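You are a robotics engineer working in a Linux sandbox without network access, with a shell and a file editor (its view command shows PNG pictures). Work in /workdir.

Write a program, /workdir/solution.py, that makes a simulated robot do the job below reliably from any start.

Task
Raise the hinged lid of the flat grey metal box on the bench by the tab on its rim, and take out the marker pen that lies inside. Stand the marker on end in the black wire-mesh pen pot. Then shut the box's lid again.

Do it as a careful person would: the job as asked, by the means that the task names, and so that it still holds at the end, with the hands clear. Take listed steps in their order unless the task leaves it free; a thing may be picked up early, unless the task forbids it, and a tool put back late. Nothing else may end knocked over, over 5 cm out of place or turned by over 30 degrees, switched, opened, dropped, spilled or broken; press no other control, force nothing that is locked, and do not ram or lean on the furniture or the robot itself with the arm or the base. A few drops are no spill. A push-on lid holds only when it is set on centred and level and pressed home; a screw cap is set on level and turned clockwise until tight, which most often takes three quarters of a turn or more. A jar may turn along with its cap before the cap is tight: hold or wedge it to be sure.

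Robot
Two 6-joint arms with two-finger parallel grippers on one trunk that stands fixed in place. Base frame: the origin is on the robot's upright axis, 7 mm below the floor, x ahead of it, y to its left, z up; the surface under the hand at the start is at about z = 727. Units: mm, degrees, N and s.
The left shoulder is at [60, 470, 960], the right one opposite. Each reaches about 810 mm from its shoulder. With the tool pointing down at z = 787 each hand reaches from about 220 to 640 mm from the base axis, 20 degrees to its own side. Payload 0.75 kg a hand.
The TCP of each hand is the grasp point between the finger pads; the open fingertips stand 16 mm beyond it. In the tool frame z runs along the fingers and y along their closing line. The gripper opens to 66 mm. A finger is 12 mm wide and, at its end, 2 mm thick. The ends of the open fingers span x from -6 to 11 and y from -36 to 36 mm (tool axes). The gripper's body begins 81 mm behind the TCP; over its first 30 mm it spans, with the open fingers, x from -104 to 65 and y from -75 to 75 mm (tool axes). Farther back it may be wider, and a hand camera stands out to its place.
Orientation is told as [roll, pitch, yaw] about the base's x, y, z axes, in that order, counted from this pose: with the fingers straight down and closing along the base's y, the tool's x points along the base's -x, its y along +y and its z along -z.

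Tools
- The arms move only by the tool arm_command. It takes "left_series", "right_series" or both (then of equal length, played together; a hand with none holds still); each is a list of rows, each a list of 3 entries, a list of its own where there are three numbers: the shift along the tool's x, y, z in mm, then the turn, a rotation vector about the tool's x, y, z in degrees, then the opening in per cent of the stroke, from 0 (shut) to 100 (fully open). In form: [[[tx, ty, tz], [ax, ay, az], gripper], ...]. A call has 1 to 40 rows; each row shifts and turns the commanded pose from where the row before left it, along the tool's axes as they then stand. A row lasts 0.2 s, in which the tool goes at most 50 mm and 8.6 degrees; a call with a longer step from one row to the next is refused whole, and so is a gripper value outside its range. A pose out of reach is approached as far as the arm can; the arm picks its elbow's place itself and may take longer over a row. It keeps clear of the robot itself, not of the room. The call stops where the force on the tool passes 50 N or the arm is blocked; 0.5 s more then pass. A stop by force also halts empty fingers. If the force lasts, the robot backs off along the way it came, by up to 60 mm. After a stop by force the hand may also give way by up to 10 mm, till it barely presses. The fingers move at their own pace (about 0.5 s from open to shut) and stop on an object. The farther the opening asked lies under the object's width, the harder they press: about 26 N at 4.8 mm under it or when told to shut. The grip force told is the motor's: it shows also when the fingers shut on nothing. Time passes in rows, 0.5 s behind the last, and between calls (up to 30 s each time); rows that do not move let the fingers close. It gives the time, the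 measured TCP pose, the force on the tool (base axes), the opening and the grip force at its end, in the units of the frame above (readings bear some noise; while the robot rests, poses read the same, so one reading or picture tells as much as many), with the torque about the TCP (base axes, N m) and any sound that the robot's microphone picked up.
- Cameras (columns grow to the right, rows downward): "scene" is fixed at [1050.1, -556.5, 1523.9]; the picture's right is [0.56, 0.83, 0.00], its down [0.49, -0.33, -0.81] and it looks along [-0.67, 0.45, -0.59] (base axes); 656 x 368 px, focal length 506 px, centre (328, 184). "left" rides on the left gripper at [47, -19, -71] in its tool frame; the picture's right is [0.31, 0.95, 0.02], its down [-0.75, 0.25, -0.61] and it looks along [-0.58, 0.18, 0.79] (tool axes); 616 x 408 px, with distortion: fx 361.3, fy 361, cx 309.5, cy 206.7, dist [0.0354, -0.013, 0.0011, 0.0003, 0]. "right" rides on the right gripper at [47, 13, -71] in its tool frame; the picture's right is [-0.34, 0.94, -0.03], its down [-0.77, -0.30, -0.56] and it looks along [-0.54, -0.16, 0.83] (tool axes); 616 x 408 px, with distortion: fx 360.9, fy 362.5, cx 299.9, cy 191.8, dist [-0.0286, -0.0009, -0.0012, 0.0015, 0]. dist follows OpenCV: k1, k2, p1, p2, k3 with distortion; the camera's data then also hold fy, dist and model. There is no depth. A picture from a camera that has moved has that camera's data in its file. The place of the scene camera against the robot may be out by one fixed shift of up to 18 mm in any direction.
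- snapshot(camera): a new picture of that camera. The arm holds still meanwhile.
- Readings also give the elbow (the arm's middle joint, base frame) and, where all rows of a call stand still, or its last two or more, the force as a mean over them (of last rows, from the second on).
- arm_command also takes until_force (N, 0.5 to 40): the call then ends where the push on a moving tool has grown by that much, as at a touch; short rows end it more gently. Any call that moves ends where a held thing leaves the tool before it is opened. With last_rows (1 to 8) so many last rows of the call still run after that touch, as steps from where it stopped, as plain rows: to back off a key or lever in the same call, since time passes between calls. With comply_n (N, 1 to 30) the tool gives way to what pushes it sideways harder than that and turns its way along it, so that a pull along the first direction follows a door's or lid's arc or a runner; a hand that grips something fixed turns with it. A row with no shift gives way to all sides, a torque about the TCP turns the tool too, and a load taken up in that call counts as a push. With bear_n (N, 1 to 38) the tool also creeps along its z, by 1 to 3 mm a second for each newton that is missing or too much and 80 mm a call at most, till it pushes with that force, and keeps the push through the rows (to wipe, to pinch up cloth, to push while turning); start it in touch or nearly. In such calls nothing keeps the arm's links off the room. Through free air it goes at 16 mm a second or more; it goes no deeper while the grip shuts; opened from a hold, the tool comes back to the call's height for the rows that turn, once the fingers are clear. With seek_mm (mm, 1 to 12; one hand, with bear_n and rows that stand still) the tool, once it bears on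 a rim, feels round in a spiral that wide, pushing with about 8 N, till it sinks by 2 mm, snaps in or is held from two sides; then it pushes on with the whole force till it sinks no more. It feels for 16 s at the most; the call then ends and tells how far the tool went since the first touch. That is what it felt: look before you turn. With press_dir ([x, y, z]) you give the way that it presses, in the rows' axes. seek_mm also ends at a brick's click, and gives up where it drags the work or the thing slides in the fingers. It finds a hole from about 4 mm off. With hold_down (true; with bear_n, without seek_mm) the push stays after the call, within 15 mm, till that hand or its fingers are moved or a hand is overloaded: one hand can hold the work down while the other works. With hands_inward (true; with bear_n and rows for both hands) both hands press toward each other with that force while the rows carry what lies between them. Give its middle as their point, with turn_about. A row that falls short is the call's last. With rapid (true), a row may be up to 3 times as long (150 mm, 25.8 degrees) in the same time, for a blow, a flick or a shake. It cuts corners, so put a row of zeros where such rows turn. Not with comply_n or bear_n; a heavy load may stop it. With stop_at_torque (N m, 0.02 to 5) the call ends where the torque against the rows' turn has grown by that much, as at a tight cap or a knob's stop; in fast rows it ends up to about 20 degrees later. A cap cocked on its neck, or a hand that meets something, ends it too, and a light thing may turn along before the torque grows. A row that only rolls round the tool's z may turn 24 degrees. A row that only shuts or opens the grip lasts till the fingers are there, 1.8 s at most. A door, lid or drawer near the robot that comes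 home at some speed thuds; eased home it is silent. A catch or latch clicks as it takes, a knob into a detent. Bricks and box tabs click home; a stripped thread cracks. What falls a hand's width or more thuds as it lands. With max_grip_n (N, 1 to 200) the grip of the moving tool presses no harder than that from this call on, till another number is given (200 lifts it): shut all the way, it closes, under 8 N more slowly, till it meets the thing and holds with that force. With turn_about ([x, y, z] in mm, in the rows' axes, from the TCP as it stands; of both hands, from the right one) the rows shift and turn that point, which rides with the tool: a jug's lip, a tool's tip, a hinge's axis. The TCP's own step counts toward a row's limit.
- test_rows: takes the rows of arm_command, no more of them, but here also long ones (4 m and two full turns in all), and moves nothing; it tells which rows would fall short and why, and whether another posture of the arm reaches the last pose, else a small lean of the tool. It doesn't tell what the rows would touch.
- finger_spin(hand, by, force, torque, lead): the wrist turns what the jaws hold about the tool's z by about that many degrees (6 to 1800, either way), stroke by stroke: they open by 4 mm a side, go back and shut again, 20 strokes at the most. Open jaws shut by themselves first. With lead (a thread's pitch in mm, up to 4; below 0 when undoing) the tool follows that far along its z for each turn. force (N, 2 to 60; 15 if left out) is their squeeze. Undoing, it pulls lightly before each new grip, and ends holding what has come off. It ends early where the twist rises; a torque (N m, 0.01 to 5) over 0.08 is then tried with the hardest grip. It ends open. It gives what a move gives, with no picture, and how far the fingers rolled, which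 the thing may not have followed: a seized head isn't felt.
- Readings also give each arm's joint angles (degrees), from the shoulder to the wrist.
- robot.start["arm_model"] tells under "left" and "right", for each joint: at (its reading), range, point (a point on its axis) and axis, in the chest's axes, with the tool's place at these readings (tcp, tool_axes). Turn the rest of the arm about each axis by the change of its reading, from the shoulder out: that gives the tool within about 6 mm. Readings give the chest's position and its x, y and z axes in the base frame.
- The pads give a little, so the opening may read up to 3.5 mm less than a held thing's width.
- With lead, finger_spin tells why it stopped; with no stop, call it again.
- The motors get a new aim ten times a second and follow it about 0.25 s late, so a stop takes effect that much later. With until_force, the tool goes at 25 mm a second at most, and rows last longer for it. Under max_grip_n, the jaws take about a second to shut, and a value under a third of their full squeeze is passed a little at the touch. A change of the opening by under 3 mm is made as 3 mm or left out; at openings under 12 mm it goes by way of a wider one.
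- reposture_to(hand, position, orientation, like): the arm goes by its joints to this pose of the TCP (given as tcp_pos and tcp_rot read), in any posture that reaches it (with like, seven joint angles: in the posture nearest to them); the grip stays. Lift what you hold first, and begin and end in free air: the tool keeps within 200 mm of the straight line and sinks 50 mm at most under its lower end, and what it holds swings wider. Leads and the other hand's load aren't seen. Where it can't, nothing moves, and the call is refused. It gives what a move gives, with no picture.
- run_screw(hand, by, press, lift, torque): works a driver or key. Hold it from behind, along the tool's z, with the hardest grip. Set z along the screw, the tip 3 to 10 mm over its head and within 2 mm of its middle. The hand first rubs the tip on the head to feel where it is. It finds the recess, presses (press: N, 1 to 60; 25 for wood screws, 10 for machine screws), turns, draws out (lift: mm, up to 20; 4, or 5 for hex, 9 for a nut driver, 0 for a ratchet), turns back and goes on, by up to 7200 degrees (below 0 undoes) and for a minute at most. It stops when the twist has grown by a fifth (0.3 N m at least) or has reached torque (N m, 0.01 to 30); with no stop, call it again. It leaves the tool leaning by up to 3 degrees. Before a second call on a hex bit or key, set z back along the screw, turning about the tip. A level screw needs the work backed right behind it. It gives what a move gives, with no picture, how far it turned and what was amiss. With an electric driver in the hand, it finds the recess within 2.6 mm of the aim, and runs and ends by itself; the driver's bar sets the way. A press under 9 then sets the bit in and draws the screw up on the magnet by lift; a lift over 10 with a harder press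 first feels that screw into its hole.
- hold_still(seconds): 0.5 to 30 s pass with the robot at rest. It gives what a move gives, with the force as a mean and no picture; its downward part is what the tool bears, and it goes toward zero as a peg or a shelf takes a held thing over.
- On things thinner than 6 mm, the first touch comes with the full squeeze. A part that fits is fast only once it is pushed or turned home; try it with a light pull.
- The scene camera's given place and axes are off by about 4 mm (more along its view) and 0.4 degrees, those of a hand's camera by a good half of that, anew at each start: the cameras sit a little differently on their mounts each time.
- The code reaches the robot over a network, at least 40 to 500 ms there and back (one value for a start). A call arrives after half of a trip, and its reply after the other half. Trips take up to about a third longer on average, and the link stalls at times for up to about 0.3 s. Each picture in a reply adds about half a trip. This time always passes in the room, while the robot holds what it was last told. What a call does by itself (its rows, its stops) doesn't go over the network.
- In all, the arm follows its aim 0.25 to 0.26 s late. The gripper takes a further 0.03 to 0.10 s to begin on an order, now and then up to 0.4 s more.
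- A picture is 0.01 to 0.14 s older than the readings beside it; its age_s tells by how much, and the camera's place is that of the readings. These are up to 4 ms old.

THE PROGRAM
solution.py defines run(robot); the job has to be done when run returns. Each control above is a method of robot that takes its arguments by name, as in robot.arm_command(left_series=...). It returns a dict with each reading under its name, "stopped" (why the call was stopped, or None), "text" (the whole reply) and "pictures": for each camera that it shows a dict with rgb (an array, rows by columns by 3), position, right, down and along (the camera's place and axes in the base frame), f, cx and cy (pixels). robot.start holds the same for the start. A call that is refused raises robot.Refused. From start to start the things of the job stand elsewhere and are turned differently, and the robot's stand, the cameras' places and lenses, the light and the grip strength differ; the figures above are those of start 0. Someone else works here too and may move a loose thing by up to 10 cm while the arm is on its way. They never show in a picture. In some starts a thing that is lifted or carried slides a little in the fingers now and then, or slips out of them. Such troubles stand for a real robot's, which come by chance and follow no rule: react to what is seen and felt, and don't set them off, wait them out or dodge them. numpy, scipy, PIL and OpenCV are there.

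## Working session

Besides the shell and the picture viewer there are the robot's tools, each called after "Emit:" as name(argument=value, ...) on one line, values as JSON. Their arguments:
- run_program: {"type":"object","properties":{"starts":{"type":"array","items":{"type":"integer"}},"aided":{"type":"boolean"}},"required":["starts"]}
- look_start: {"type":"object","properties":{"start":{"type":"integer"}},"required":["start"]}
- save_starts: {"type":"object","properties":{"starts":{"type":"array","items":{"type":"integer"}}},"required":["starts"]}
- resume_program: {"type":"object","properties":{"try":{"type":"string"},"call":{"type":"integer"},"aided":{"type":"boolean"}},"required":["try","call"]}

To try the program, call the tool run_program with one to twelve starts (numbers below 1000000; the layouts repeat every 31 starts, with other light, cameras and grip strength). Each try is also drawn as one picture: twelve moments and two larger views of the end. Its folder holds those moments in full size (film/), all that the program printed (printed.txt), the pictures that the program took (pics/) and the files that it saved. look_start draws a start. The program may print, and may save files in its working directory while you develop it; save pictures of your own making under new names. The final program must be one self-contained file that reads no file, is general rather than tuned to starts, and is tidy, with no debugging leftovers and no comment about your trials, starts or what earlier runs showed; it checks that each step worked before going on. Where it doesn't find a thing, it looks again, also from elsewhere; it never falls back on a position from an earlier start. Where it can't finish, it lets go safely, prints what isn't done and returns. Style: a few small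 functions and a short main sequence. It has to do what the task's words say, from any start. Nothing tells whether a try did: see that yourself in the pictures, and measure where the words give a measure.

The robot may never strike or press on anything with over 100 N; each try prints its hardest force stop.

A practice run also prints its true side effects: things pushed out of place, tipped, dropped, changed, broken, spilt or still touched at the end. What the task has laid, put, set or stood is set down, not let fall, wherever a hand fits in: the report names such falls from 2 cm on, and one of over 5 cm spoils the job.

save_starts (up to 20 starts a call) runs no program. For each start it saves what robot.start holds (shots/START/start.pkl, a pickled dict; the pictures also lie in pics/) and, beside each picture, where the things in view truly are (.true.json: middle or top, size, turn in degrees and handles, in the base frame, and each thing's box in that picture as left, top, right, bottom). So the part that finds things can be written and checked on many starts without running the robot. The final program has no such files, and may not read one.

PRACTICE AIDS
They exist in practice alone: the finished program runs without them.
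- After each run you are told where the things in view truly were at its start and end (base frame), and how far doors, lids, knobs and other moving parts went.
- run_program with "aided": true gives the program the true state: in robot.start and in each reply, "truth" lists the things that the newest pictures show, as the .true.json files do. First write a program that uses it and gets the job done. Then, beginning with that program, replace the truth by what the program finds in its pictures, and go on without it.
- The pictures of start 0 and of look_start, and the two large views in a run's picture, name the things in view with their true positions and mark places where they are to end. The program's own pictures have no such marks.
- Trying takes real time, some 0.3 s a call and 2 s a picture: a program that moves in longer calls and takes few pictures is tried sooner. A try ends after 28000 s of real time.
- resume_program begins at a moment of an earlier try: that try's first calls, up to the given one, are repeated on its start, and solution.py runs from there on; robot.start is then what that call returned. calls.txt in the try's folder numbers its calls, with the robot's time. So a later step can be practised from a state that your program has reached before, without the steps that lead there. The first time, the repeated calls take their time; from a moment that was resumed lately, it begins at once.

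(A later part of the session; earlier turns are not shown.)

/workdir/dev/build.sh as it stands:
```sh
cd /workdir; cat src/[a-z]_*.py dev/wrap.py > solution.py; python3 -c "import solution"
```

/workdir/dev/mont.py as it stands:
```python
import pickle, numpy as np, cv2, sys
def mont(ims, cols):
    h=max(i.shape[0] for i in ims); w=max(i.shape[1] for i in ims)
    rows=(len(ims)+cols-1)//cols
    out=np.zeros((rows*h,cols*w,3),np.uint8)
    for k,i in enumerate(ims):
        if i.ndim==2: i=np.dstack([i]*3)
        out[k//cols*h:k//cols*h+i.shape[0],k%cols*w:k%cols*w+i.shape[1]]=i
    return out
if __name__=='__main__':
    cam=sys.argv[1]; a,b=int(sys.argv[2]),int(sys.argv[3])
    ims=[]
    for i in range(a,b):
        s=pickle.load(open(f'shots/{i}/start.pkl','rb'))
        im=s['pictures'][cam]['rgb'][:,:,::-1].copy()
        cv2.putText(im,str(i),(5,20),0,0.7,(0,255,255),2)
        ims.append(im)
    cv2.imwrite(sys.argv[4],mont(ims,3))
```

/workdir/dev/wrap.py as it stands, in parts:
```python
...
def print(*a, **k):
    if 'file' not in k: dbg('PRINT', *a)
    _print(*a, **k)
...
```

Emit:
run_program(starts=[155,156,157,158,159,160,161,162,163,164,165,166])

```text
start 155: the program ran to its end; ended at 297 s after 114 calls; force stops 0; side effects: none; picture: runs/044_start155/film.png
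truly, at the start (base frame, mm): cash box lid middle [415.0, 23.0, 800.0], turned to -0.0 degrees (shut 0.0, open 105.0); pen pot top [349.0, -207.0, 731.0], turned -8.0 degrees; pen pot middle [349.0, -207.0, 776.0], turned -8.0 degrees; cash box middle [419.0, 23.0, 753.0], turned -87.0 degrees; orange carrying handle middle [462.0, -368.0, 797.0], turned to -0.0 degrees (shut 0.0, open 95.0); craft case lid middle [453.0, -374.0, 786.0], turned to -0.0 degrees (shut 0.0, open 112.0); orange clasp middle [407.0, -405.0, 770.0], turned to -0.0 degrees (shut 0.0, open 80.0); craft case middle [452.0, -375.0, 753.0], turned -56.0 degrees; card trimming middle [583.0, -278.0, 729.0], turned 71.0 degrees; beige film offcut middle [573.0, -304.0, 727.0], its own corners [[564.0, -291.0, 727.0], [570.0, -320.0, 727.0], [583.0, -317.0, 727.0], [577.0, -288.0, 727.0]], 100% lying open; card trimming middle [600.0, -265.0, 729.0], turned 36.0 degrees; pink film offcut middle [580.0, -335.0, 727.0], its own corners [[573.0, -328.0, 727.0], [576.0, -344.0, 727.0], [587.0, -342.0, 727.0], [583.0, -326.0, 727.0]], 100% lying open; card trimming middle [599.0, -302.0, 729.0], turned -15.0 degrees; cream film offcut middle [586.0, -356.0, 732.0], its own corners [[600.0, -356.0, 729.0], [579.0, -346.0, 732.0], [578.0, -351.0, 739.0], [599.0, -360.0, 737.0]], 86% lying open; card trimming middle [611.0, -287.0, 729.0], turned -46.0 degrees; card trimming middle [593.0, -338.0, 729.0], turned -18.0 degrees
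truly, at the end (base frame, mm): cash box lid middle [420.0, 22.0, 800.0], turned to -0.0 degrees (shut 0.0, open 105.0); orange carrying handle middle [462.0, -368.0, 797.0], turned to -0.0 degrees (shut 0.0, open 95.0); craft case lid middle [453.0, -374.0, 786.0], turned to -0.0 degrees (shut 0.0, open 112.0); craft case middle [452.0, -375.0, 753.0], turned -56.0 degrees; pen pot middle [349.0, -207.0, 776.0], turned -8.0 degrees
truly, parts that move: cash box lid turns from 0 (shut) to 105 (open) degrees: -0 at the start, -0 to 105 on the way, -0 at the end; orange carrying handle turns from 0 (shut) to 95 (open) degrees: -0 at the start, -0 to -0 on the way, -0 at the end; craft case lid turns from 0 (shut) to 112 (open) degrees: -0 at the start, -0 to -0 on the way, -0 at the end; orange clasp turns from 0 (shut) to 80 (open) degrees: -0 at the start, -0 to -0 on the way, -0 at the end
trying to stand the marker in the pot: the marker has moved

start 156: the program ran to its end; ended at 309 s after 113 calls; force stops 0; side effects: none; picture: runs/044_start156/film.png
truly, at the start (base frame, mm): cash box lid middle [386.0, 14.0, 802.0], turned to -0.0 degrees (shut 0.0, open 105.0); pen pot top [312.0, -215.0, 733.0], turned -123.0 degrees; pen pot middle [312.0, -215.0, 778.0], turned -123.0 degrees; cash box middle [390.0, 15.0, 755.0], turned -86.0 degrees; orange clasp middle [378.0, -388.0, 773.0], turned to -0.0 degrees (shut 0.0, open 80.0); orange carrying handle middle [431.0, -428.0, 800.0], turned to -0.0 degrees (shut 0.0, open 95.0); craft case lid middle [422.0, -422.0, 789.0], turned to -0.0 degrees (shut 0.0, open 112.0)
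truly, at the end (base frame, mm): cash box lid middle [388.0, 12.0, 802.0], turned to -0.0 degrees (shut 0.0, open 105.0); marker pen middle [310.0, -211.0, 801.0], turned 40.0 degrees; pen pot top [312.0, -215.0, 733.0], turned -123.0 degrees; orange carrying handle middle [431.0, -428.0, 800.0], turned to -0.0 degrees (shut 0.0, open 95.0); craft case lid middle [422.0, -422.0, 789.0], turned to -0.0 degrees (shut 0.0, open 112.0); orange clasp middle [378.0, -388.0, 773.0], turned to -0.0 degrees (shut 0.0, open 80.0); craft case middle [421.0, -421.0, 755.0], turned -127.0 degrees; pen pot middle [312.0, -215.0, 778.0], turned -123.0 degrees
truly, parts that move: cash box lid turns from 0 (shut) to 105 (open) degrees: -0 at the start, -0 to 105 on the way, -0 at the end; orange clasp turns from 0 (shut) to 80 (open) degrees: -0 at the start, -0 to -0 on the way, -0 at the end; orange carrying handle turns from 0 (shut) to 95 (open) degrees: -0 at the start, -0 to -0 on the way, -0 at the end; craft case lid turns from 0 (shut) to 112 (open) degrees: -0 at the start, -0 to -0 on the way, -0 at the end
trying to stand the marker in the pot: the marker is not in the fingers

start 157: the program ran to its end; ended at 265 s after 94 calls; force stops 0; side effects: none; picture: runs/044_start157/film.png
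truly, at the start (base frame, mm): cash box lid middle [398.0, 43.0, 785.0], turned to -0.0 degrees (shut 0.0, open 105.0); pen pot top [302.0, -258.0, 717.0], turned 86.0 degrees; orange carrying handle middle [468.0, -378.0, 783.0], turned to -0.0 degrees (shut 0.0, open 95.0); craft case lid middle [457.0, -378.0, 772.0], turned to -0.0 degrees (shut 0.0, open 112.0); pen pot middle [302.0, -258.0, 762.0], turned 86.0 degrees; orange clasp middle [402.0, -381.0, 756.0], turned to -0.0 degrees (shut 0.0, open 80.0); craft case middle [455.0, -378.0, 739.0], turned -87.0 degrees; card trimming middle [546.0, -308.0, 715.0], turned 65.0 degrees; beige film offcut middle [534.0, -332.0, 713.0], its own corners [[526.0, -319.0, 713.0], [529.0, -348.0, 713.0], [543.0, -346.0, 713.0], [539.0, -317.0, 713.0]], 100% lying open; card trimming middle [565.0, -297.0, 715.0], turned 30.0 degrees; cash box middle [402.0, 43.0, 739.0], turned -81.0 degrees; card trimming middle [560.0, -333.0, 715.0], turned -21.0 degrees; pink film offcut middle [537.0, -364.0, 713.0], its own corners [[531.0, -357.0, 713.0], [533.0, -373.0, 713.0], [543.0, -372.0, 713.0], [542.0, -355.0, 713.0]], 100% lying open; card trimming middle [574.0, -320.0, 715.0], turned -52.0 degrees; green film offcut middle [574.0, -327.0, 714.0], its own corners [[557.0, -308.0, 714.0], [565.0, -350.0, 713.0], [591.0, -347.0, 716.0], [583.0, -303.0, 713.0]], 100% lying open; card trimming middle [565.0, -347.0, 716.0], turned -19.0 degrees
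truly, at the end (base frame, mm): cash box lid middle [399.0, 42.0, 785.0], turned to -0.0 degrees (shut 0.0, open 105.0); marker pen middle [308.0, -257.0, 785.0], turned 111.0 degrees; pen pot top [302.0, -258.0, 717.0], turned 86.0 degrees; orange carrying handle middle [468.0, -378.0, 783.0], turned to -0.0 degrees (shut 0.0, open 95.0); craft case lid middle [457.0, -378.0, 772.0], turned to -0.0 degrees (shut 0.0, open 112.0); orange clasp middle [402.0, -381.0, 756.0], turned to -0.0 degrees (shut 0.0, open 80.0); pen pot middle [302.0, -258.0, 762.0], turned 86.0 degrees; craft case middle [455.0, -378.0, 739.0], turned -87.0 degrees
truly, parts that move: cash box lid turns from 0 (shut) to 105 (open) degrees: -0 at the start, -0 to 105 on the way, -0 at the end; orange carrying handle turns from 0 (shut) to 95 (open) degrees: -0 at the start, -0 to -0 on the way, -0 at the end; craft case lid turns from 0 (shut) to 112 (open) degrees: -0 at the start, -0 to -0 on the way, -0 at the end; orange clasp turns from 0 (shut) to 80 (open) degrees: -0 at the start, -0 to -0 on the way, -0 at the end

start 158: the program ran to its end; ended at 249 s after 100 calls; force stops 0; side effects: none; picture: runs/044_start158/film.png
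truly, at the start (base frame, mm): cash box lid middle [380.0, 5.0, 788.0], turned to -0.0 degrees (shut 0.0, open 105.0); pen pot top [389.0, -196.0, 721.0], turned 71.0 degrees; cash box middle [383.0, 6.0, 742.0], turned -81.0 degrees; pen pot middle [389.0, -196.0, 766.0], turned 71.0 degrees; orange carrying handle middle [427.0, -403.0, 787.0], turned to -0.0 degrees (shut 0.0, open 95.0); craft case lid middle [416.0, -404.0, 776.0], turned to -0.0 degrees (shut 0.0, open 112.0); orange clasp middle [361.0, -411.0, 760.0], turned to -0.0 degrees (shut 0.0, open 80.0); craft case middle [414.0, -405.0, 743.0], turned -83.0 degrees; card trimming middle [529.0, -312.0, 719.0], turned 68.0 degrees; card trimming middle [548.0, -300.0, 719.0], turned 33.0 degrees; beige film offcut middle [519.0, -337.0, 717.0], its own corners [[510.0, -323.0, 717.0], [514.0, -352.0, 717.0], [528.0, -350.0, 717.0], [523.0, -321.0, 717.0]], 100% lying open; card trimming middle [544.0, -336.0, 719.0], turned -18.0 degrees; card trimming middle [557.0, -322.0, 719.0], turned -50.0 degrees; coral blossom sprig middle [661.0, -51.0, 755.0], turned -14.0 degrees; green film offcut middle [558.0, -330.0, 718.0], its own corners [[540.0, -312.0, 718.0], [551.0, -353.0, 717.0], [576.0, -348.0, 719.0], [566.0, -305.0, 717.0]], 100% lying open; white blossom sprig middle [687.0, 22.0, 754.0], turned 54.0 degrees
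truly, at the end (base frame, mm): cash box lid middle [380.0, 2.0, 788.0], turned to -0.0 degrees (shut 0.0, open 105.0); marker pen middle [390.0, -199.0, 788.0], turned 64.0 degrees; pen pot top [389.0, -196.0, 721.0], turned 71.0 degrees; orange carrying handle middle [427.0, -403.0, 787.0], turned to -0.0 degrees (shut 0.0, open 95.0); craft case lid middle [416.0, -404.0, 776.0], turned to -0.0 degrees (shut 0.0, open 112.0); craft case middle [414.0, -405.0, 743.0], turned -83.0 degrees; pen pot middle [389.0, -196.0, 766.0], turned 71.0 degrees
truly, parts that move: cash box lid turns from 0 (shut) to 105 (open) degrees: -0 at the start, -0 to 105 on the way, -0 at the end; orange carrying handle turns from 0 (shut) to 95 (open) degrees: -0 at the start, -0 to -0 on the way, -0 at the end; craft case lid turns from 0 (shut) to 112 (open) degrees: -0 at the start, -0 to -0 on the way, -0 at the end; orange clasp turns from 0 (shut) to 80 (open) degrees: -0 at the start, -0 to -0 on the way, -0 at the end

start 159: the program ran to its end; ended at 251 s after 97 calls; force stops 0; side effects: none; picture: runs/044_start159/film.png
truly, at the start (base frame, mm): cash box lid middle [385.0, 90.0, 806.0], turned to -0.0 degrees (shut 0.0, open 105.0); pen pot top [399.0, -97.0, 734.0], turned -67.0 degrees; pen pot middle [399.0, -97.0, 779.0], turned -67.0 degrees; cash box middle [389.0, 90.0, 757.0], turned -90.0 degrees; orange carrying handle middle [445.0, -305.0, 800.0], turned to -0.0 degrees (shut 0.0, open 95.0); craft case lid middle [435.0, -307.0, 789.0], turned to -0.0 degrees (shut 0.0, open 112.0); orange clasp middle [380.0, -316.0, 773.0], turned to -0.0 degrees (shut 0.0, open 80.0); craft case middle [433.0, -307.0, 756.0],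 turned -80.0 degrees; card trimming middle [542.0, -227.0, 732.0], turned 69.0 degrees; card trimming middle [560.0, -215.0, 732.0], turned 33.0 degrees; card trimming middle [570.0, -238.0, 732.0], turned -49.0 degrees; green film offcut middle [571.0, -245.0, 731.0], its own corners [[553.0, -227.0, 732.0], [564.0, -269.0, 730.0], [589.0, -263.0, 734.0], [579.0, -221.0, 730.0]], 100% lying open; coral blossom sprig middle [670.0, 35.0, 768.0], turned -13.0 degrees; lobed leaf sprig middle [718.0, 24.0, 805.0], turned -15.0 degrees
truly, at the end (base frame, mm): cash box lid middle [389.0, 83.0, 806.0], turned to -0.0 degrees (shut 0.0, open 105.0); marker pen middle [404.0, -81.0, 800.0], turned 77.0 degrees; orange carrying handle middle [445.0, -305.0, 800.0], turned to -0.0 degrees (shut 0.0, open 95.0); craft case lid middle [435.0, -307.0, 789.0], turned to -0.0 degrees (shut 0.0, open 112.0); craft case middle [433.0, -307.0, 756.0], turned -80.0 degrees
truly, parts that move: cash box lid turns from 0 (shut) to 105 (open) degrees: -0 at the start, -0 to 105 on the way, -0 at the end; orange carrying handle turns from 0 (shut) to 95 (open) degrees: -0 at the start, -0 to -0 on the way, -0 at the end; craft case lid turns from 0 (shut) to 112 (open) degrees: -0 at the start, -0 to -0 on the way, -0 at the end; orange clasp turns from 0 (shut) to 80 (open) degrees: -0 at the start, -0 to -0 on the way, -0 at the end

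start 160: the program ran to its end; ended at 243 s after 97 calls; force stops 0; side effects: none; picture: runs/044_start160/film.png
truly, at the start (base frame, mm): cash box lid middle [378.0, 95.0, 782.0], turned to -0.0 degrees (shut 0.0, open 105.0); pen pot middle [338.0, -174.0, 762.0], turned 6.0 degrees; orange carrying handle middle [444.0, -292.0, 783.0], turned to -0.0 degrees (shut 0.0, open 95.0); craft case lid middle [438.0, -301.0, 772.0], turned to -0.0 degrees (shut 0.0, open 112.0); cash box middle [382.0, 95.0, 737.0], turned -82.0 degrees; craft case middle [437.0, -302.0, 739.0], turned -32.0 degrees; orange clasp middle [408.0, -348.0, 756.0], turned to -0.0 degrees (shut 0.0, open 80.0); card trimming middle [563.0, -204.0, 715.0], turned 74.0 degrees; beige film offcut middle [555.0, -230.0, 713.0], its own corners [[545.0, -217.0, 713.0], [552.0, -246.0, 713.0], [565.0, -242.0, 713.0], [558.0, -214.0, 713.0]], 100% lying open; card trimming middle [580.0, -190.0, 715.0], turned 38.0 degrees; pink film offcut middle [563.0, -261.0, 713.0], its own corners [[555.0, -254.0, 713.0], [559.0, -270.0, 713.0], [570.0, -267.0, 713.0], [566.0, -251.0, 713.0]], 100% lying open; card trimming middle [581.0, -227.0, 715.0], turned -11.0 degrees; card trimming middle [592.0, -212.0, 715.0], turned -44.0 degrees; green film offcut middle [594.0, -219.0, 714.0], its own corners [[574.0, -203.0, 714.0], [588.0, -243.0, 713.0], [614.0, -236.0, 715.0], [600.0, -194.0, 713.0]], 100% lying open; card trimming middle [588.0, -239.0, 715.0], turned -27.0 degrees; cream film offcut middle [571.0, -279.0, 717.0], its own corners [[584.0, -283.0, 713.0], [565.0, -269.0, 714.0], [566.0, -270.0, 722.0], [584.0, -283.0, 721.0]], 50% lying open
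truly, at the end (base frame, mm): cash box lid middle [380.0, 91.0, 782.0], turned to -0.0 degrees (shut 0.0, open 105.0); marker pen middle [342.0, -173.0, 784.0], turned 146.0 degrees; pen pot top [338.0, -174.0, 717.0], turned 6.0 degrees; orange carrying handle middle [444.0, -292.0, 783.0], turned to -0.0 degrees (shut 0.0, open 95.0); craft case lid middle [438.0, -301.0, 772.0], turned to -0.0 degrees (shut 0.0, open 112.0); orange clasp middle [408.0, -348.0, 756.0], turned to -0.0 degrees (shut 0.0, open 80.0); craft case middle [437.0, -302.0, 739.0], turned -32.0 degrees
truly, parts that move: cash box lid turns from 0 (shut) to 105 (open) degrees: -0 at the start, -0 to 105 on the way, -0 at the end; orange carrying handle turns from 0 (shut) to 95 (open) degrees: -0 at the start, -0 to -0 on the way, -0 at the end; craft case lid turns from 0 (shut) to 112 (open) degrees: -0 at the start, -0 to -0 on the way, -0 at the end; orange clasp turns from 0 (shut) to 80 (open) degrees: -0 at the start, -0 to -0 on the way, -0 at the end

start 161: the program ran to its end; ended at 236 s after 95 calls; force stops 0; side effects: none; picture: runs/044_start161/film.png
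truly, at the start (base frame, mm): cash box lid middle [395.0, -19.0, 787.0], turned to -0.0 degrees (shut 0.0, open 105.0); pen pot top [376.0, -206.0, 721.0], turned 160.0 degrees; pen pot middle [376.0, -206.0, 766.0], turned 160.0 degrees; orange clasp middle [346.0, -381.0, 761.0], turned to -0.0 degrees (shut 0.0, open 80.0); orange carrying handle middle [402.0, -416.0, 788.0], turned to -0.0 degrees (shut 0.0, open 95.0); cash box middle [398.0, -19.0, 742.0], turned -89.0 degrees; craft case lid middle [393.0, -411.0, 776.0], turned to -0.0 degrees (shut 0.0, open 112.0); craft case middle [391.0, -410.0, 743.0], turned -122.0 degrees; card trimming middle [511.0, -346.0, 719.0], turned 62.0 degrees; card trimming middle [530.0, -336.0, 720.0], turned 27.0 degrees; beige film offcut middle [498.0, -370.0, 717.0], its own corners [[490.0, -356.0, 717.0], [492.0, -385.0, 717.0], [505.0, -385.0, 717.0], [503.0, -355.0, 717.0]], 100% lying open; card trimming middle [523.0, -373.0, 719.0], turned -24.0 degrees; card trimming middle [537.0, -360.0, 720.0], turned -55.0 degrees; green film offcut middle [538.0, -367.0, 718.0], its own corners [[521.0, -347.0, 718.0], [528.0, -390.0, 717.0], [554.0, -388.0, 720.0], [548.0, -344.0, 717.0]], 100% lying open; pink film offcut middle [499.0, -402.0, 717.0], its own corners [[493.0, -394.0, 717.0], [494.0, -411.0, 717.0], [505.0, -410.0, 717.0], [504.0, -393.0, 717.0]], 100% lying open; card trimming middle [512.0, -407.0, 720.0], turned -27.0 degrees
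truly, at the end (base frame, mm): cash box lid middle [402.0, -24.0, 787.0], turned to -0.0 degrees (shut 0.0, open 105.0); marker pen middle [384.0, -188.0, 788.0], turned 68.0 degrees; orange carrying handle middle [402.0, -416.0, 788.0], turned to -0.0 degrees (shut 0.0, open 95.0); craft case lid middle [393.0, -411.0, 776.0], turned to -0.0 degrees (shut 0.0, open 112.0); orange clasp middle [346.0, -381.0, 761.0], turned to -0.0 degrees (shut 0.0, open 80.0); craft case middle [391.0, -410.0, 743.0], turned -122.0 degrees; pen pot middle [376.0, -206.0, 766.0], turned 160.0 degrees
truly, parts that move: cash box lid turns from 0 (shut) to 105 (open) degrees: -0 at the start, -0 to 105 on the way, -0 at the end; orange clasp turns from 0 (shut) to 80 (open) degrees: -0 at the start, -0 to -0 on the way, -0 at the end; orange carrying handle turns from 0 (shut) to 95 (open) degrees: -0 at the start, -0 to -0 on the way, -0 at the end; craft case lid turns from 0 (shut) to 112 (open) degrees: -0 at the start, -0 to -0 on the way, -0 at the end

start 162: the program ran to its end; ended at 240 s after 96 calls; force stops 0; side effects: none; picture: runs/044_start162/film.png
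truly, at the start (base frame, mm): cash box lid middle [420.0, 18.0, 801.0], turned to -0.0 degrees (shut 0.0, open 105.0); pen pot top [333.0, -219.0, 731.0], turned -107.0 degrees; cash box middle [424.0, 18.0, 753.0], turned -91.0 degrees; pen pot middle [333.0, -219.0, 776.0], turned -107.0 degrees; orange clasp middle [347.0, -367.0, 770.0], turned to -0.0 degrees (shut 0.0, open 80.0); orange carrying handle middle [402.0, -403.0, 797.0], turned to -0.0 degrees (shut 0.0, open 95.0); craft case lid middle [393.0, -398.0, 786.0], turned to -0.0 degrees (shut 0.0, open 112.0); craft case middle [391.0, -397.0, 753.0], turned -124.0 degrees; card trimming middle [529.0, -311.0, 729.0], turned 61.0 degrees; beige film offcut middle [516.0, -334.0, 727.0], its own corners [[508.0, -320.0, 727.0], [509.0, -349.0, 727.0], [523.0, -349.0, 727.0], [522.0, -319.0, 727.0]], 100% lying open; card trimming middle [549.0, -301.0, 729.0], turned 25.0 degrees; pink film offcut middle [516.0, -366.0, 727.0], its own corners [[510.0, -358.0, 727.0], [511.0, -375.0, 727.0], [522.0, -374.0, 727.0], [521.0, -358.0, 727.0]], 100% lying open; card trimming middle [541.0, -337.0, 729.0], turned -25.0 degrees
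truly, at the end (base frame, mm): cash box lid middle [421.0, 18.0, 801.0], turned to -0.0 degrees (shut 0.0, open 105.0); marker pen middle [339.0, -214.0, 798.0], turned 44.0 degrees; pen pot top [333.0, -219.0, 731.0], turned -107.0 degrees; orange carrying handle middle [402.0, -403.0, 797.0], turned to -0.0 degrees (shut 0.0, open 95.0); craft case lid middle [393.0, -398.0, 786.0], turned to -0.0 degrees (shut 0.0, open 112.0); orange clasp middle [347.0, -367.0, 770.0], turned to -0.0 degrees (shut 0.0, open 80.0); craft case middle [391.0, -397.0, 753.0], turned -124.0 degrees; pen pot middle [333.0, -219.0, 776.0], turned -107.0 degrees; cream film offcut middle [519.0, -388.0, 732.0], its own corners [[532.0, -390.0, 729.0], [513.0, -377.0, 732.0], [512.0, -382.0, 739.0], [530.0, -394.0, 737.0]], 86% lying open
truly, parts that move: cash box lid turns from 0 (shut) to 105 (open) degrees: -0 at the start, -0 to 105 on the way, -0 at the end; orange clasp turns from 0 (shut) to 80 (open) degrees: -0 at the start, -0 to -0 on the way, -0 at the end; orange carrying handle turns from 0 (shut) to 95 (open) degrees: -0 at the start, -0 to -0 on the way, -0 at the end; craft case lid turns from 0 (shut) to 112 (open) degrees: -0 at the start, -0 to -0 on the way, -0 at the end

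start 163: the program ran to its end; ended at 241 s after 96 calls; force stops 0; side effects: none; picture: runs/044_start163/film.png
truly, at the start (base frame, mm): cash box lid middle [426.0, 60.0, 790.0], turned to -0.0 degrees (shut 0.0, open 105.0); pen pot top [326.0, -153.0, 720.0], turned -138.0 degrees; pen pot middle [326.0, -153.0, 765.0], turned -138.0 degrees; cash box middle [430.0, 59.0, 742.0], turned -107.0 degrees; orange carrying handle middle [480.0, -359.0, 786.0], turned to -0.0 degrees (shut 0.0, open 95.0); craft case lid middle [471.0, -364.0, 775.0], turned to -0.0 degrees (shut 0.0, open 112.0); orange clasp middle [421.0, -389.0, 759.0], turned to -0.0 degrees (shut 0.0, open 80.0)
truly, at the end (base frame, mm): cash box lid middle [427.0, 60.0, 790.0], turned to -0.0 degrees (shut 0.0, open 105.0); marker pen middle [333.0, -149.0, 788.0], turned 47.0 degrees; pen pot top [326.0, -153.0, 720.0], turned -138.0 degrees; orange carrying handle middle [480.0, -359.0, 786.0], turned to -0.0 degrees (shut 0.0, open 95.0); craft case lid middle [471.0, -364.0, 775.0], turned to -0.0 degrees (shut 0.0, open 112.0); orange clasp middle [421.0, -389.0, 759.0], turned to -0.0 degrees (shut 0.0, open 80.0); craft case middle [469.0, -365.0, 742.0], turned -63.0 degrees
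truly, parts that move: cash box lid turns from 0 (shut) to 105 (open) degrees: -0 at the start, -0 to 105 on the way, -0 at the end; orange carrying handle turns from 0 (shut) to 95 (open) degrees: -0 at the start, -0 to -0 on the way, -0 at the end; craft case lid turns from 0 (shut) to 112 (open) degrees: -0 at the start, -0 to -0 on the way, -0 at the end; orange clasp turns from 0 (shut) to 80 (open) degrees: -0 at the start, -0 to -0 on the way, -0 at the end

start 164: the program ran to its end; ended at 280 s after 111 calls; force stops 0; side effects: none; picture: runs/044_start164/film.png
truly, at the start (base frame, mm): cash box lid middle [436.0, 94.0, 798.0], turned to -0.0 degrees (shut 0.0, open 105.0); pen pot top [264.0, -112.0, 726.0], turned 123.0 degrees; pen pot middle [264.0, -112.0, 771.0], turned 123.0 degrees; cash box middle [440.0, 95.0, 749.0], turned -81.0 degrees; orange carrying handle middle [521.0, -357.0, 792.0], turned to -0.0 degrees (shut 0.0, open 95.0); craft case lid middle [512.0, -363.0, 781.0], turned to -0.0 degrees (shut 0.0, open 112.0); orange clasp middle [466.0, -394.0, 765.0], turned to -0.0 degrees (shut 0.0, open 80.0); craft case middle [511.0, -364.0, 748.0], turned -56.0 degrees; card trimming middle [612.0, -233.0, 724.0], turned 71.0 degrees; beige film offcut middle [603.0, -259.0, 722.0], its own corners [[593.0, -246.0, 722.0], [599.0, -275.0, 722.0], [612.0, -272.0, 722.0], [606.0, -243.0, 722.0]], 100% lying open; card trimming middle [630.0, -220.0, 725.0], turned 35.0 degrees; pink film offcut middle [609.0, -290.0, 722.0], its own corners [[602.0, -283.0, 722.0], [605.0, -300.0, 722.0], [616.0, -297.0, 722.0], [612.0, -281.0, 722.0]], 100% lying open; card trimming middle [628.0, -257.0, 724.0],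 turned -15.0 degrees; card trimming middle [641.0, -243.0, 724.0], turned -47.0 degrees; green film offcut middle [642.0, -250.0, 723.0], its own corners [[623.0, -233.0, 723.0], [635.0, -274.0, 722.0], [661.0, -268.0, 725.0], [649.0, -225.0, 722.0]], 100% lying open; cream film offcut middle [615.0, -311.0, 727.0], its own corners [[629.0, -311.0, 725.0], [607.0, -301.0, 727.0], [607.0, -306.0, 734.0], [627.0, -315.0, 732.0]], 86% lying open
truly, at the end (base frame, mm): cash box lid middle [436.0, 94.0, 798.0], turned to -0.0 degrees (shut 0.0, open 105.0); marker pen middle [267.0, -113.0, 794.0], turned 28.0 degrees; pen pot top [264.0, -112.0, 726.0], turned 123.0 degrees; orange carrying handle middle [521.0, -357.0, 792.0], turned to -0.0 degrees (shut 0.0, open 95.0); orange clasp middle [466.0, -394.0, 765.0], turned to -0.0 degrees (shut 0.0, open 80.0); craft case lid middle [512.0, -363.0, 781.0], turned to -0.0 degrees (shut 0.0, open 112.0); craft case middle [511.0, -364.0, 748.0], turned -56.0 degrees
truly, parts that move: cash box lid turns from 0 (shut) to 105 (open) degrees: -0 at the start, -0 to 105 on the way, -0 at the end; orange carrying handle turns from 0 (shut) to 95 (open) degrees: -0 at the start, -0 to -0 on the way, -0 at the end; craft case lid turns from 0 (shut) to 112 (open) degrees: -0 at the start, -0 to -0 on the way, -0 at the end; orange clasp turns from 0 (shut) to 80 (open) degrees: -0 at the start, -0 to -0 on the way, -0 at the end
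trying to stand the marker in the pot: the marker has moved

start 165: the program ran to its end; ended at 303 s after 122 calls; force stops 0; side effects: none; picture: runs/044_start165/film.png
truly, at the start (base frame, mm): cash box lid middle [382.0, 25.0, 804.0], turned to -0.0 degrees (shut 0.0, open 105.0); pen pot top [252.0, -333.0, 731.0], turned 60.0 degrees; cash box middle [386.0, 25.0, 755.0], turned -86.0 degrees; pen pot middle [252.0, -333.0, 776.0], turned 60.0 degrees; orange carrying handle middle [401.0, -424.0, 797.0], turned to -0.0 degrees (shut 0.0, open 95.0); craft case lid middle [396.0, -433.0, 786.0], turned to -0.0 degrees (shut 0.0, open 112.0); coral blossom sprig middle [666.0, -59.0, 766.0], turned -15.0 degrees; orange clasp middle [368.0, -481.0, 770.0], turned to -0.0 degrees (shut 0.0, open 80.0); white blossom sprig middle [693.0, 13.0, 765.0], turned 53.0 degrees; craft case middle [395.0, -435.0, 753.0], turned -30.0 degrees
truly, at the end (base frame, mm): cash box lid middle [382.0, 24.0, 804.0], turned to -0.0 degrees (shut 0.0, open 105.0); marker pen middle [268.0, -325.0, 797.0], turned 8.0 degrees; pen pot top [252.0, -333.0, 731.0], turned 60.0 degrees; orange carrying handle middle [401.0, -424.0, 797.0], turned to -0.0 degrees (shut 0.0, open 95.0); craft case lid middle [396.0, -433.0, 786.0], turned to -0.0 degrees (shut 0.0, open 112.0); pen pot middle [252.0, -333.0, 776.0], turned 60.0 degrees; craft case middle [395.0, -435.0, 753.0], turned -30.0 degrees; cream film offcut middle [527.0, -395.0, 732.0], its own corners [[541.0, -396.0, 730.0], [520.0, -385.0, 732.0], [519.0, -390.0, 739.0], [539.0, -400.0, 737.0]], 86% lying open; pink film offcut middle [522.0, -374.0, 727.0], its own corners [[516.0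, -366.0, 727.0], [518.0, -383.0, 727.0], [529.0, -381.0, 727.0], [526.0, -365.0, 727.0]], 100% lying open
truly, parts that move: cash box lid turns from 0 (shut) to 105 (open) degrees: -0 at the start, -0 to 105 on the way, -0 at the end; orange carrying handle turns from 0 (shut) to 95 (open) degrees: -0 at the start, -0 to -0 on the way, -0 at the end; craft case lid turns from 0 (shut) to 112 (open) degrees: -0 at the start, -0 to -0 on the way, -0 at the end; orange clasp turns from 0 (shut) to 80 (open) degrees: -0 at the start, -0 to -0 on the way, -0 at the end
trying to stand the marker in the pot: the marker is not in the fingers

start 166: the program ran to its end; ended at 239 s after 95 calls; force stops 0; side effects: none; picture: runs/044_start166/film.png
truly, at the start (base frame, mm): cash box lid middle [410.0, -12.0, 795.0], turned to -0.0 degrees (shut 0.0, open 105.0); pen pot top [386.0, -222.0, 721.0], turned -93.0 degrees; pen pot middle [386.0, -222.0, 766.0], turned -93.0 degrees; cash box middle [414.0, -12.0, 745.0], turned -97.0 degrees; orange clasp middle [390.0, -397.0, 760.0], turned to -0.0 degrees (shut 0.0, open 80.0); orange carrying handle middle [456.0, -402.0, 788.0], turned to -0.0 degrees (shut 0.0, open 95.0); craft case lid middle [445.0, -401.0, 776.0], turned to -0.0 degrees (shut 0.0, open 112.0); craft case middle [443.0, -401.0, 743.0], turned -94.0 degrees; card trimming middle [528.0, -349.0, 719.0], turned 62.0 degrees; card trimming middle [547.0, -339.0, 720.0], turned 27.0 degrees
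truly, at the end (base frame, mm): cash box lid middle [411.0, -11.0, 795.0], turned to -0.0 degrees (shut 0.0, open 105.0); marker pen middle [394.0, -204.0, 788.0], turned 79.0 degrees; pen pot top [386.0, -222.0, 721.0], turned -93.0 degrees; orange carrying handle middle [456.0, -402.0, 788.0], turned to -0.0 degrees (shut 0.0, open 95.0); craft case lid middle [445.0, -401.0, 776.0], turned to -0.0 degrees (shut 0.0, open 112.0); orange clasp middle [390.0, -397.0, 760.0], turned to -0.0 degrees (shut 0.0, open 80.0); craft case middle [443.0, -401.0, 743.0], turned -94.0 degrees; pen pot middle [386.0, -222.0, 766.0], turned -93.0 degrees
truly, parts that move: cash box lid turns from 0 (shut) to 105 (open) degrees: -0 at the start, -0 to 105 on the way, -0 at the end; orange clasp turns from 0 (shut) to 80 (open) degrees: -0 at the start, -0 to -0 on the way, -0 at the end; orange carrying handle turns from 0 (shut) to 95 (open) degrees: -0 at the start, -0 to -0 on the way, -0 at the end; craft case lid turns from 0 (shut) to 112 (open) degrees: -0 at the start, -0 to -0 on the way, -0 at the end
```

```bash
cd /workdir && cp solution.py dev/sol044.py && ls runs/044_start155 runs/044_start155/film && tail -3 runs/044_start155/calls.txt | cut -c1-200 && grep -c -i -E 'thud|heard' runs/044_*/calls.txt | tr '\n' ' '; python3 -c "
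import cv2; print(cv2.imread('runs/044_start155/film.png').shape)"
```

```text
runs/044_start155:
calls.txt
film
film.png
pics
printed.txt
solution.py

runs/044_start155/film:
00_0s.png
01_14s.png
02_37s.png
03_50s.png
04_74s.png
05_102s.png
06_127s.png
07_156s.png
08_192s.png
09_215s.png
10_258s.png
11_297s.png
112 290.6 s arm_command
113 290.7 s snapshot
114 296.9 s arm_command
runs/044_start155/calls.txt:0 runs/044_start156/calls.txt:0 runs/044_start157/calls.txt:0 runs/044_start158/calls.txt:0 runs/044_start159/calls.txt:0 runs/044_start160/calls.txt:0 runs/044_start161/calls.txt:0 runs/044_start162/calls.txt:0 runs/044_start163/calls.txt:0 runs/044_start164/calls.txt:0 runs/044_start165/calls.txt:0 runs/044_start166/calls.txt:0 (1000, 1280, 3)
```

View /workdir/runs/044_start155/film.png

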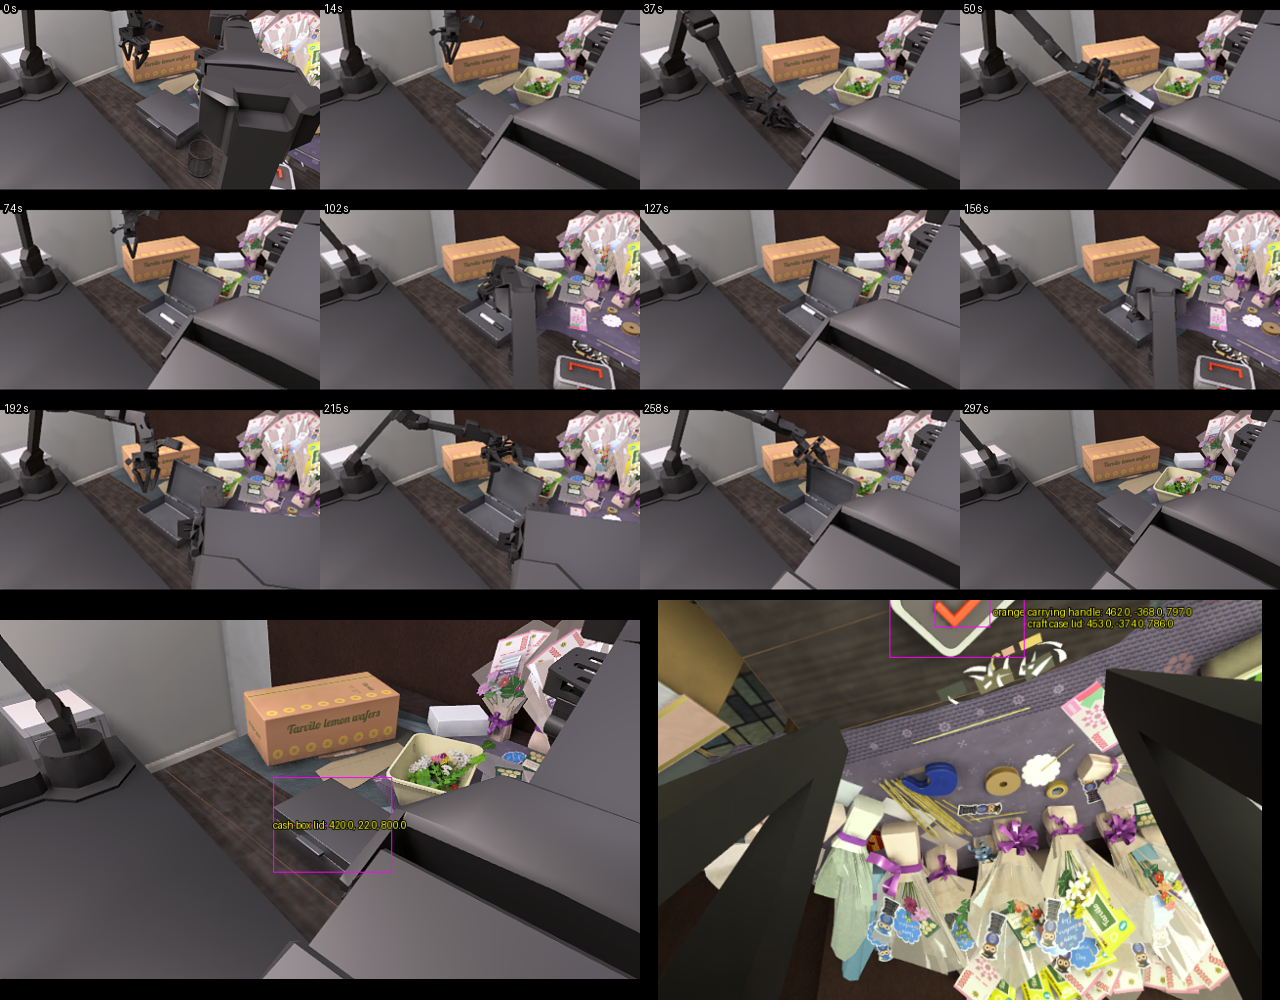

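```bash
cd /workdir && cat > dev/ends.py <<'E'
import cv2,glob,sys,os,numpy as np
from mont import mont
ims=[]
for d in sorted(glob.glob(f'/workdir/runs/{sys.argv[1]}')):
    f=sorted(glob.glob(d+f'/pics/*_{sys.argv[2]}.png'))[-1]; im=cv2.resize((255*(cv2.imread(f)/255)**.75).astype(np.uint8),(330,218),interpolation=cv2.INTER_AREA); cv2.putText(im,d.split('start')[1],(5,22),0,.7,(0,255,255),2); ims.append(im)
cv2.imwrite('/workdir/view/a.png',mont(ims,4))
E
cd dev && python3 ends.py '044*' right
```

```text
(no output)
```

View /workdir/view/a.png

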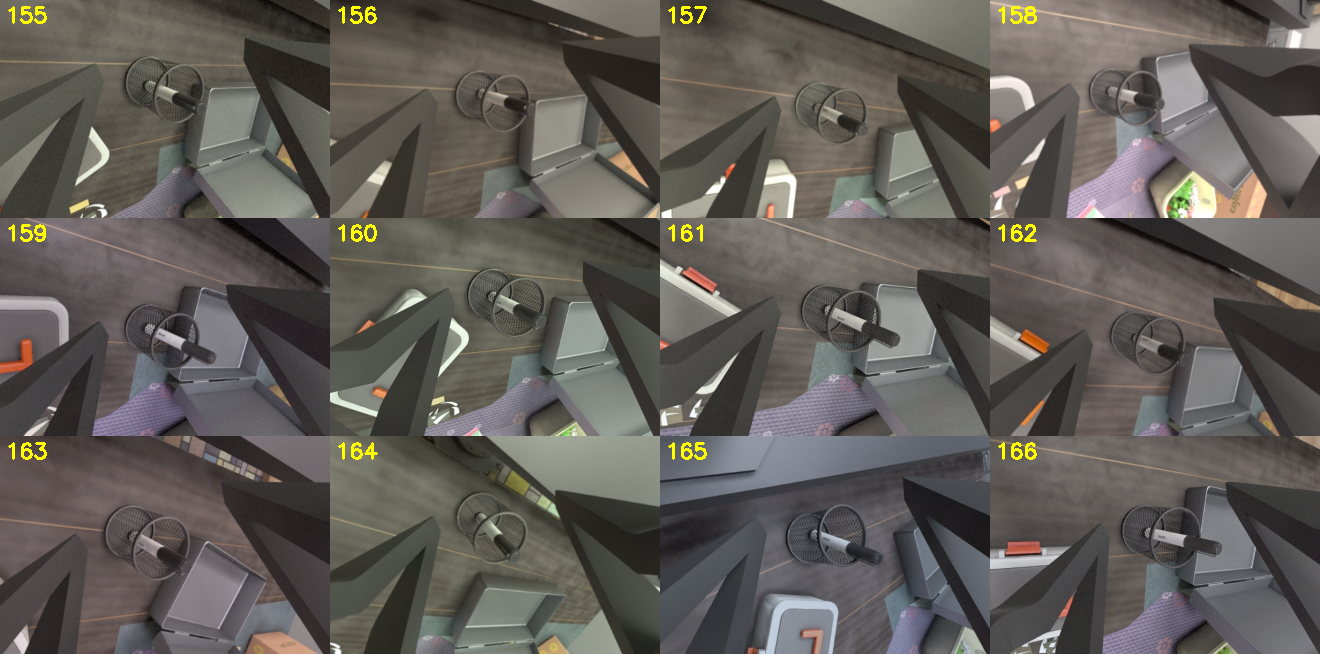

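```bash
cd /workdir && sh dev/build.sh
```

```text
(no output)
```

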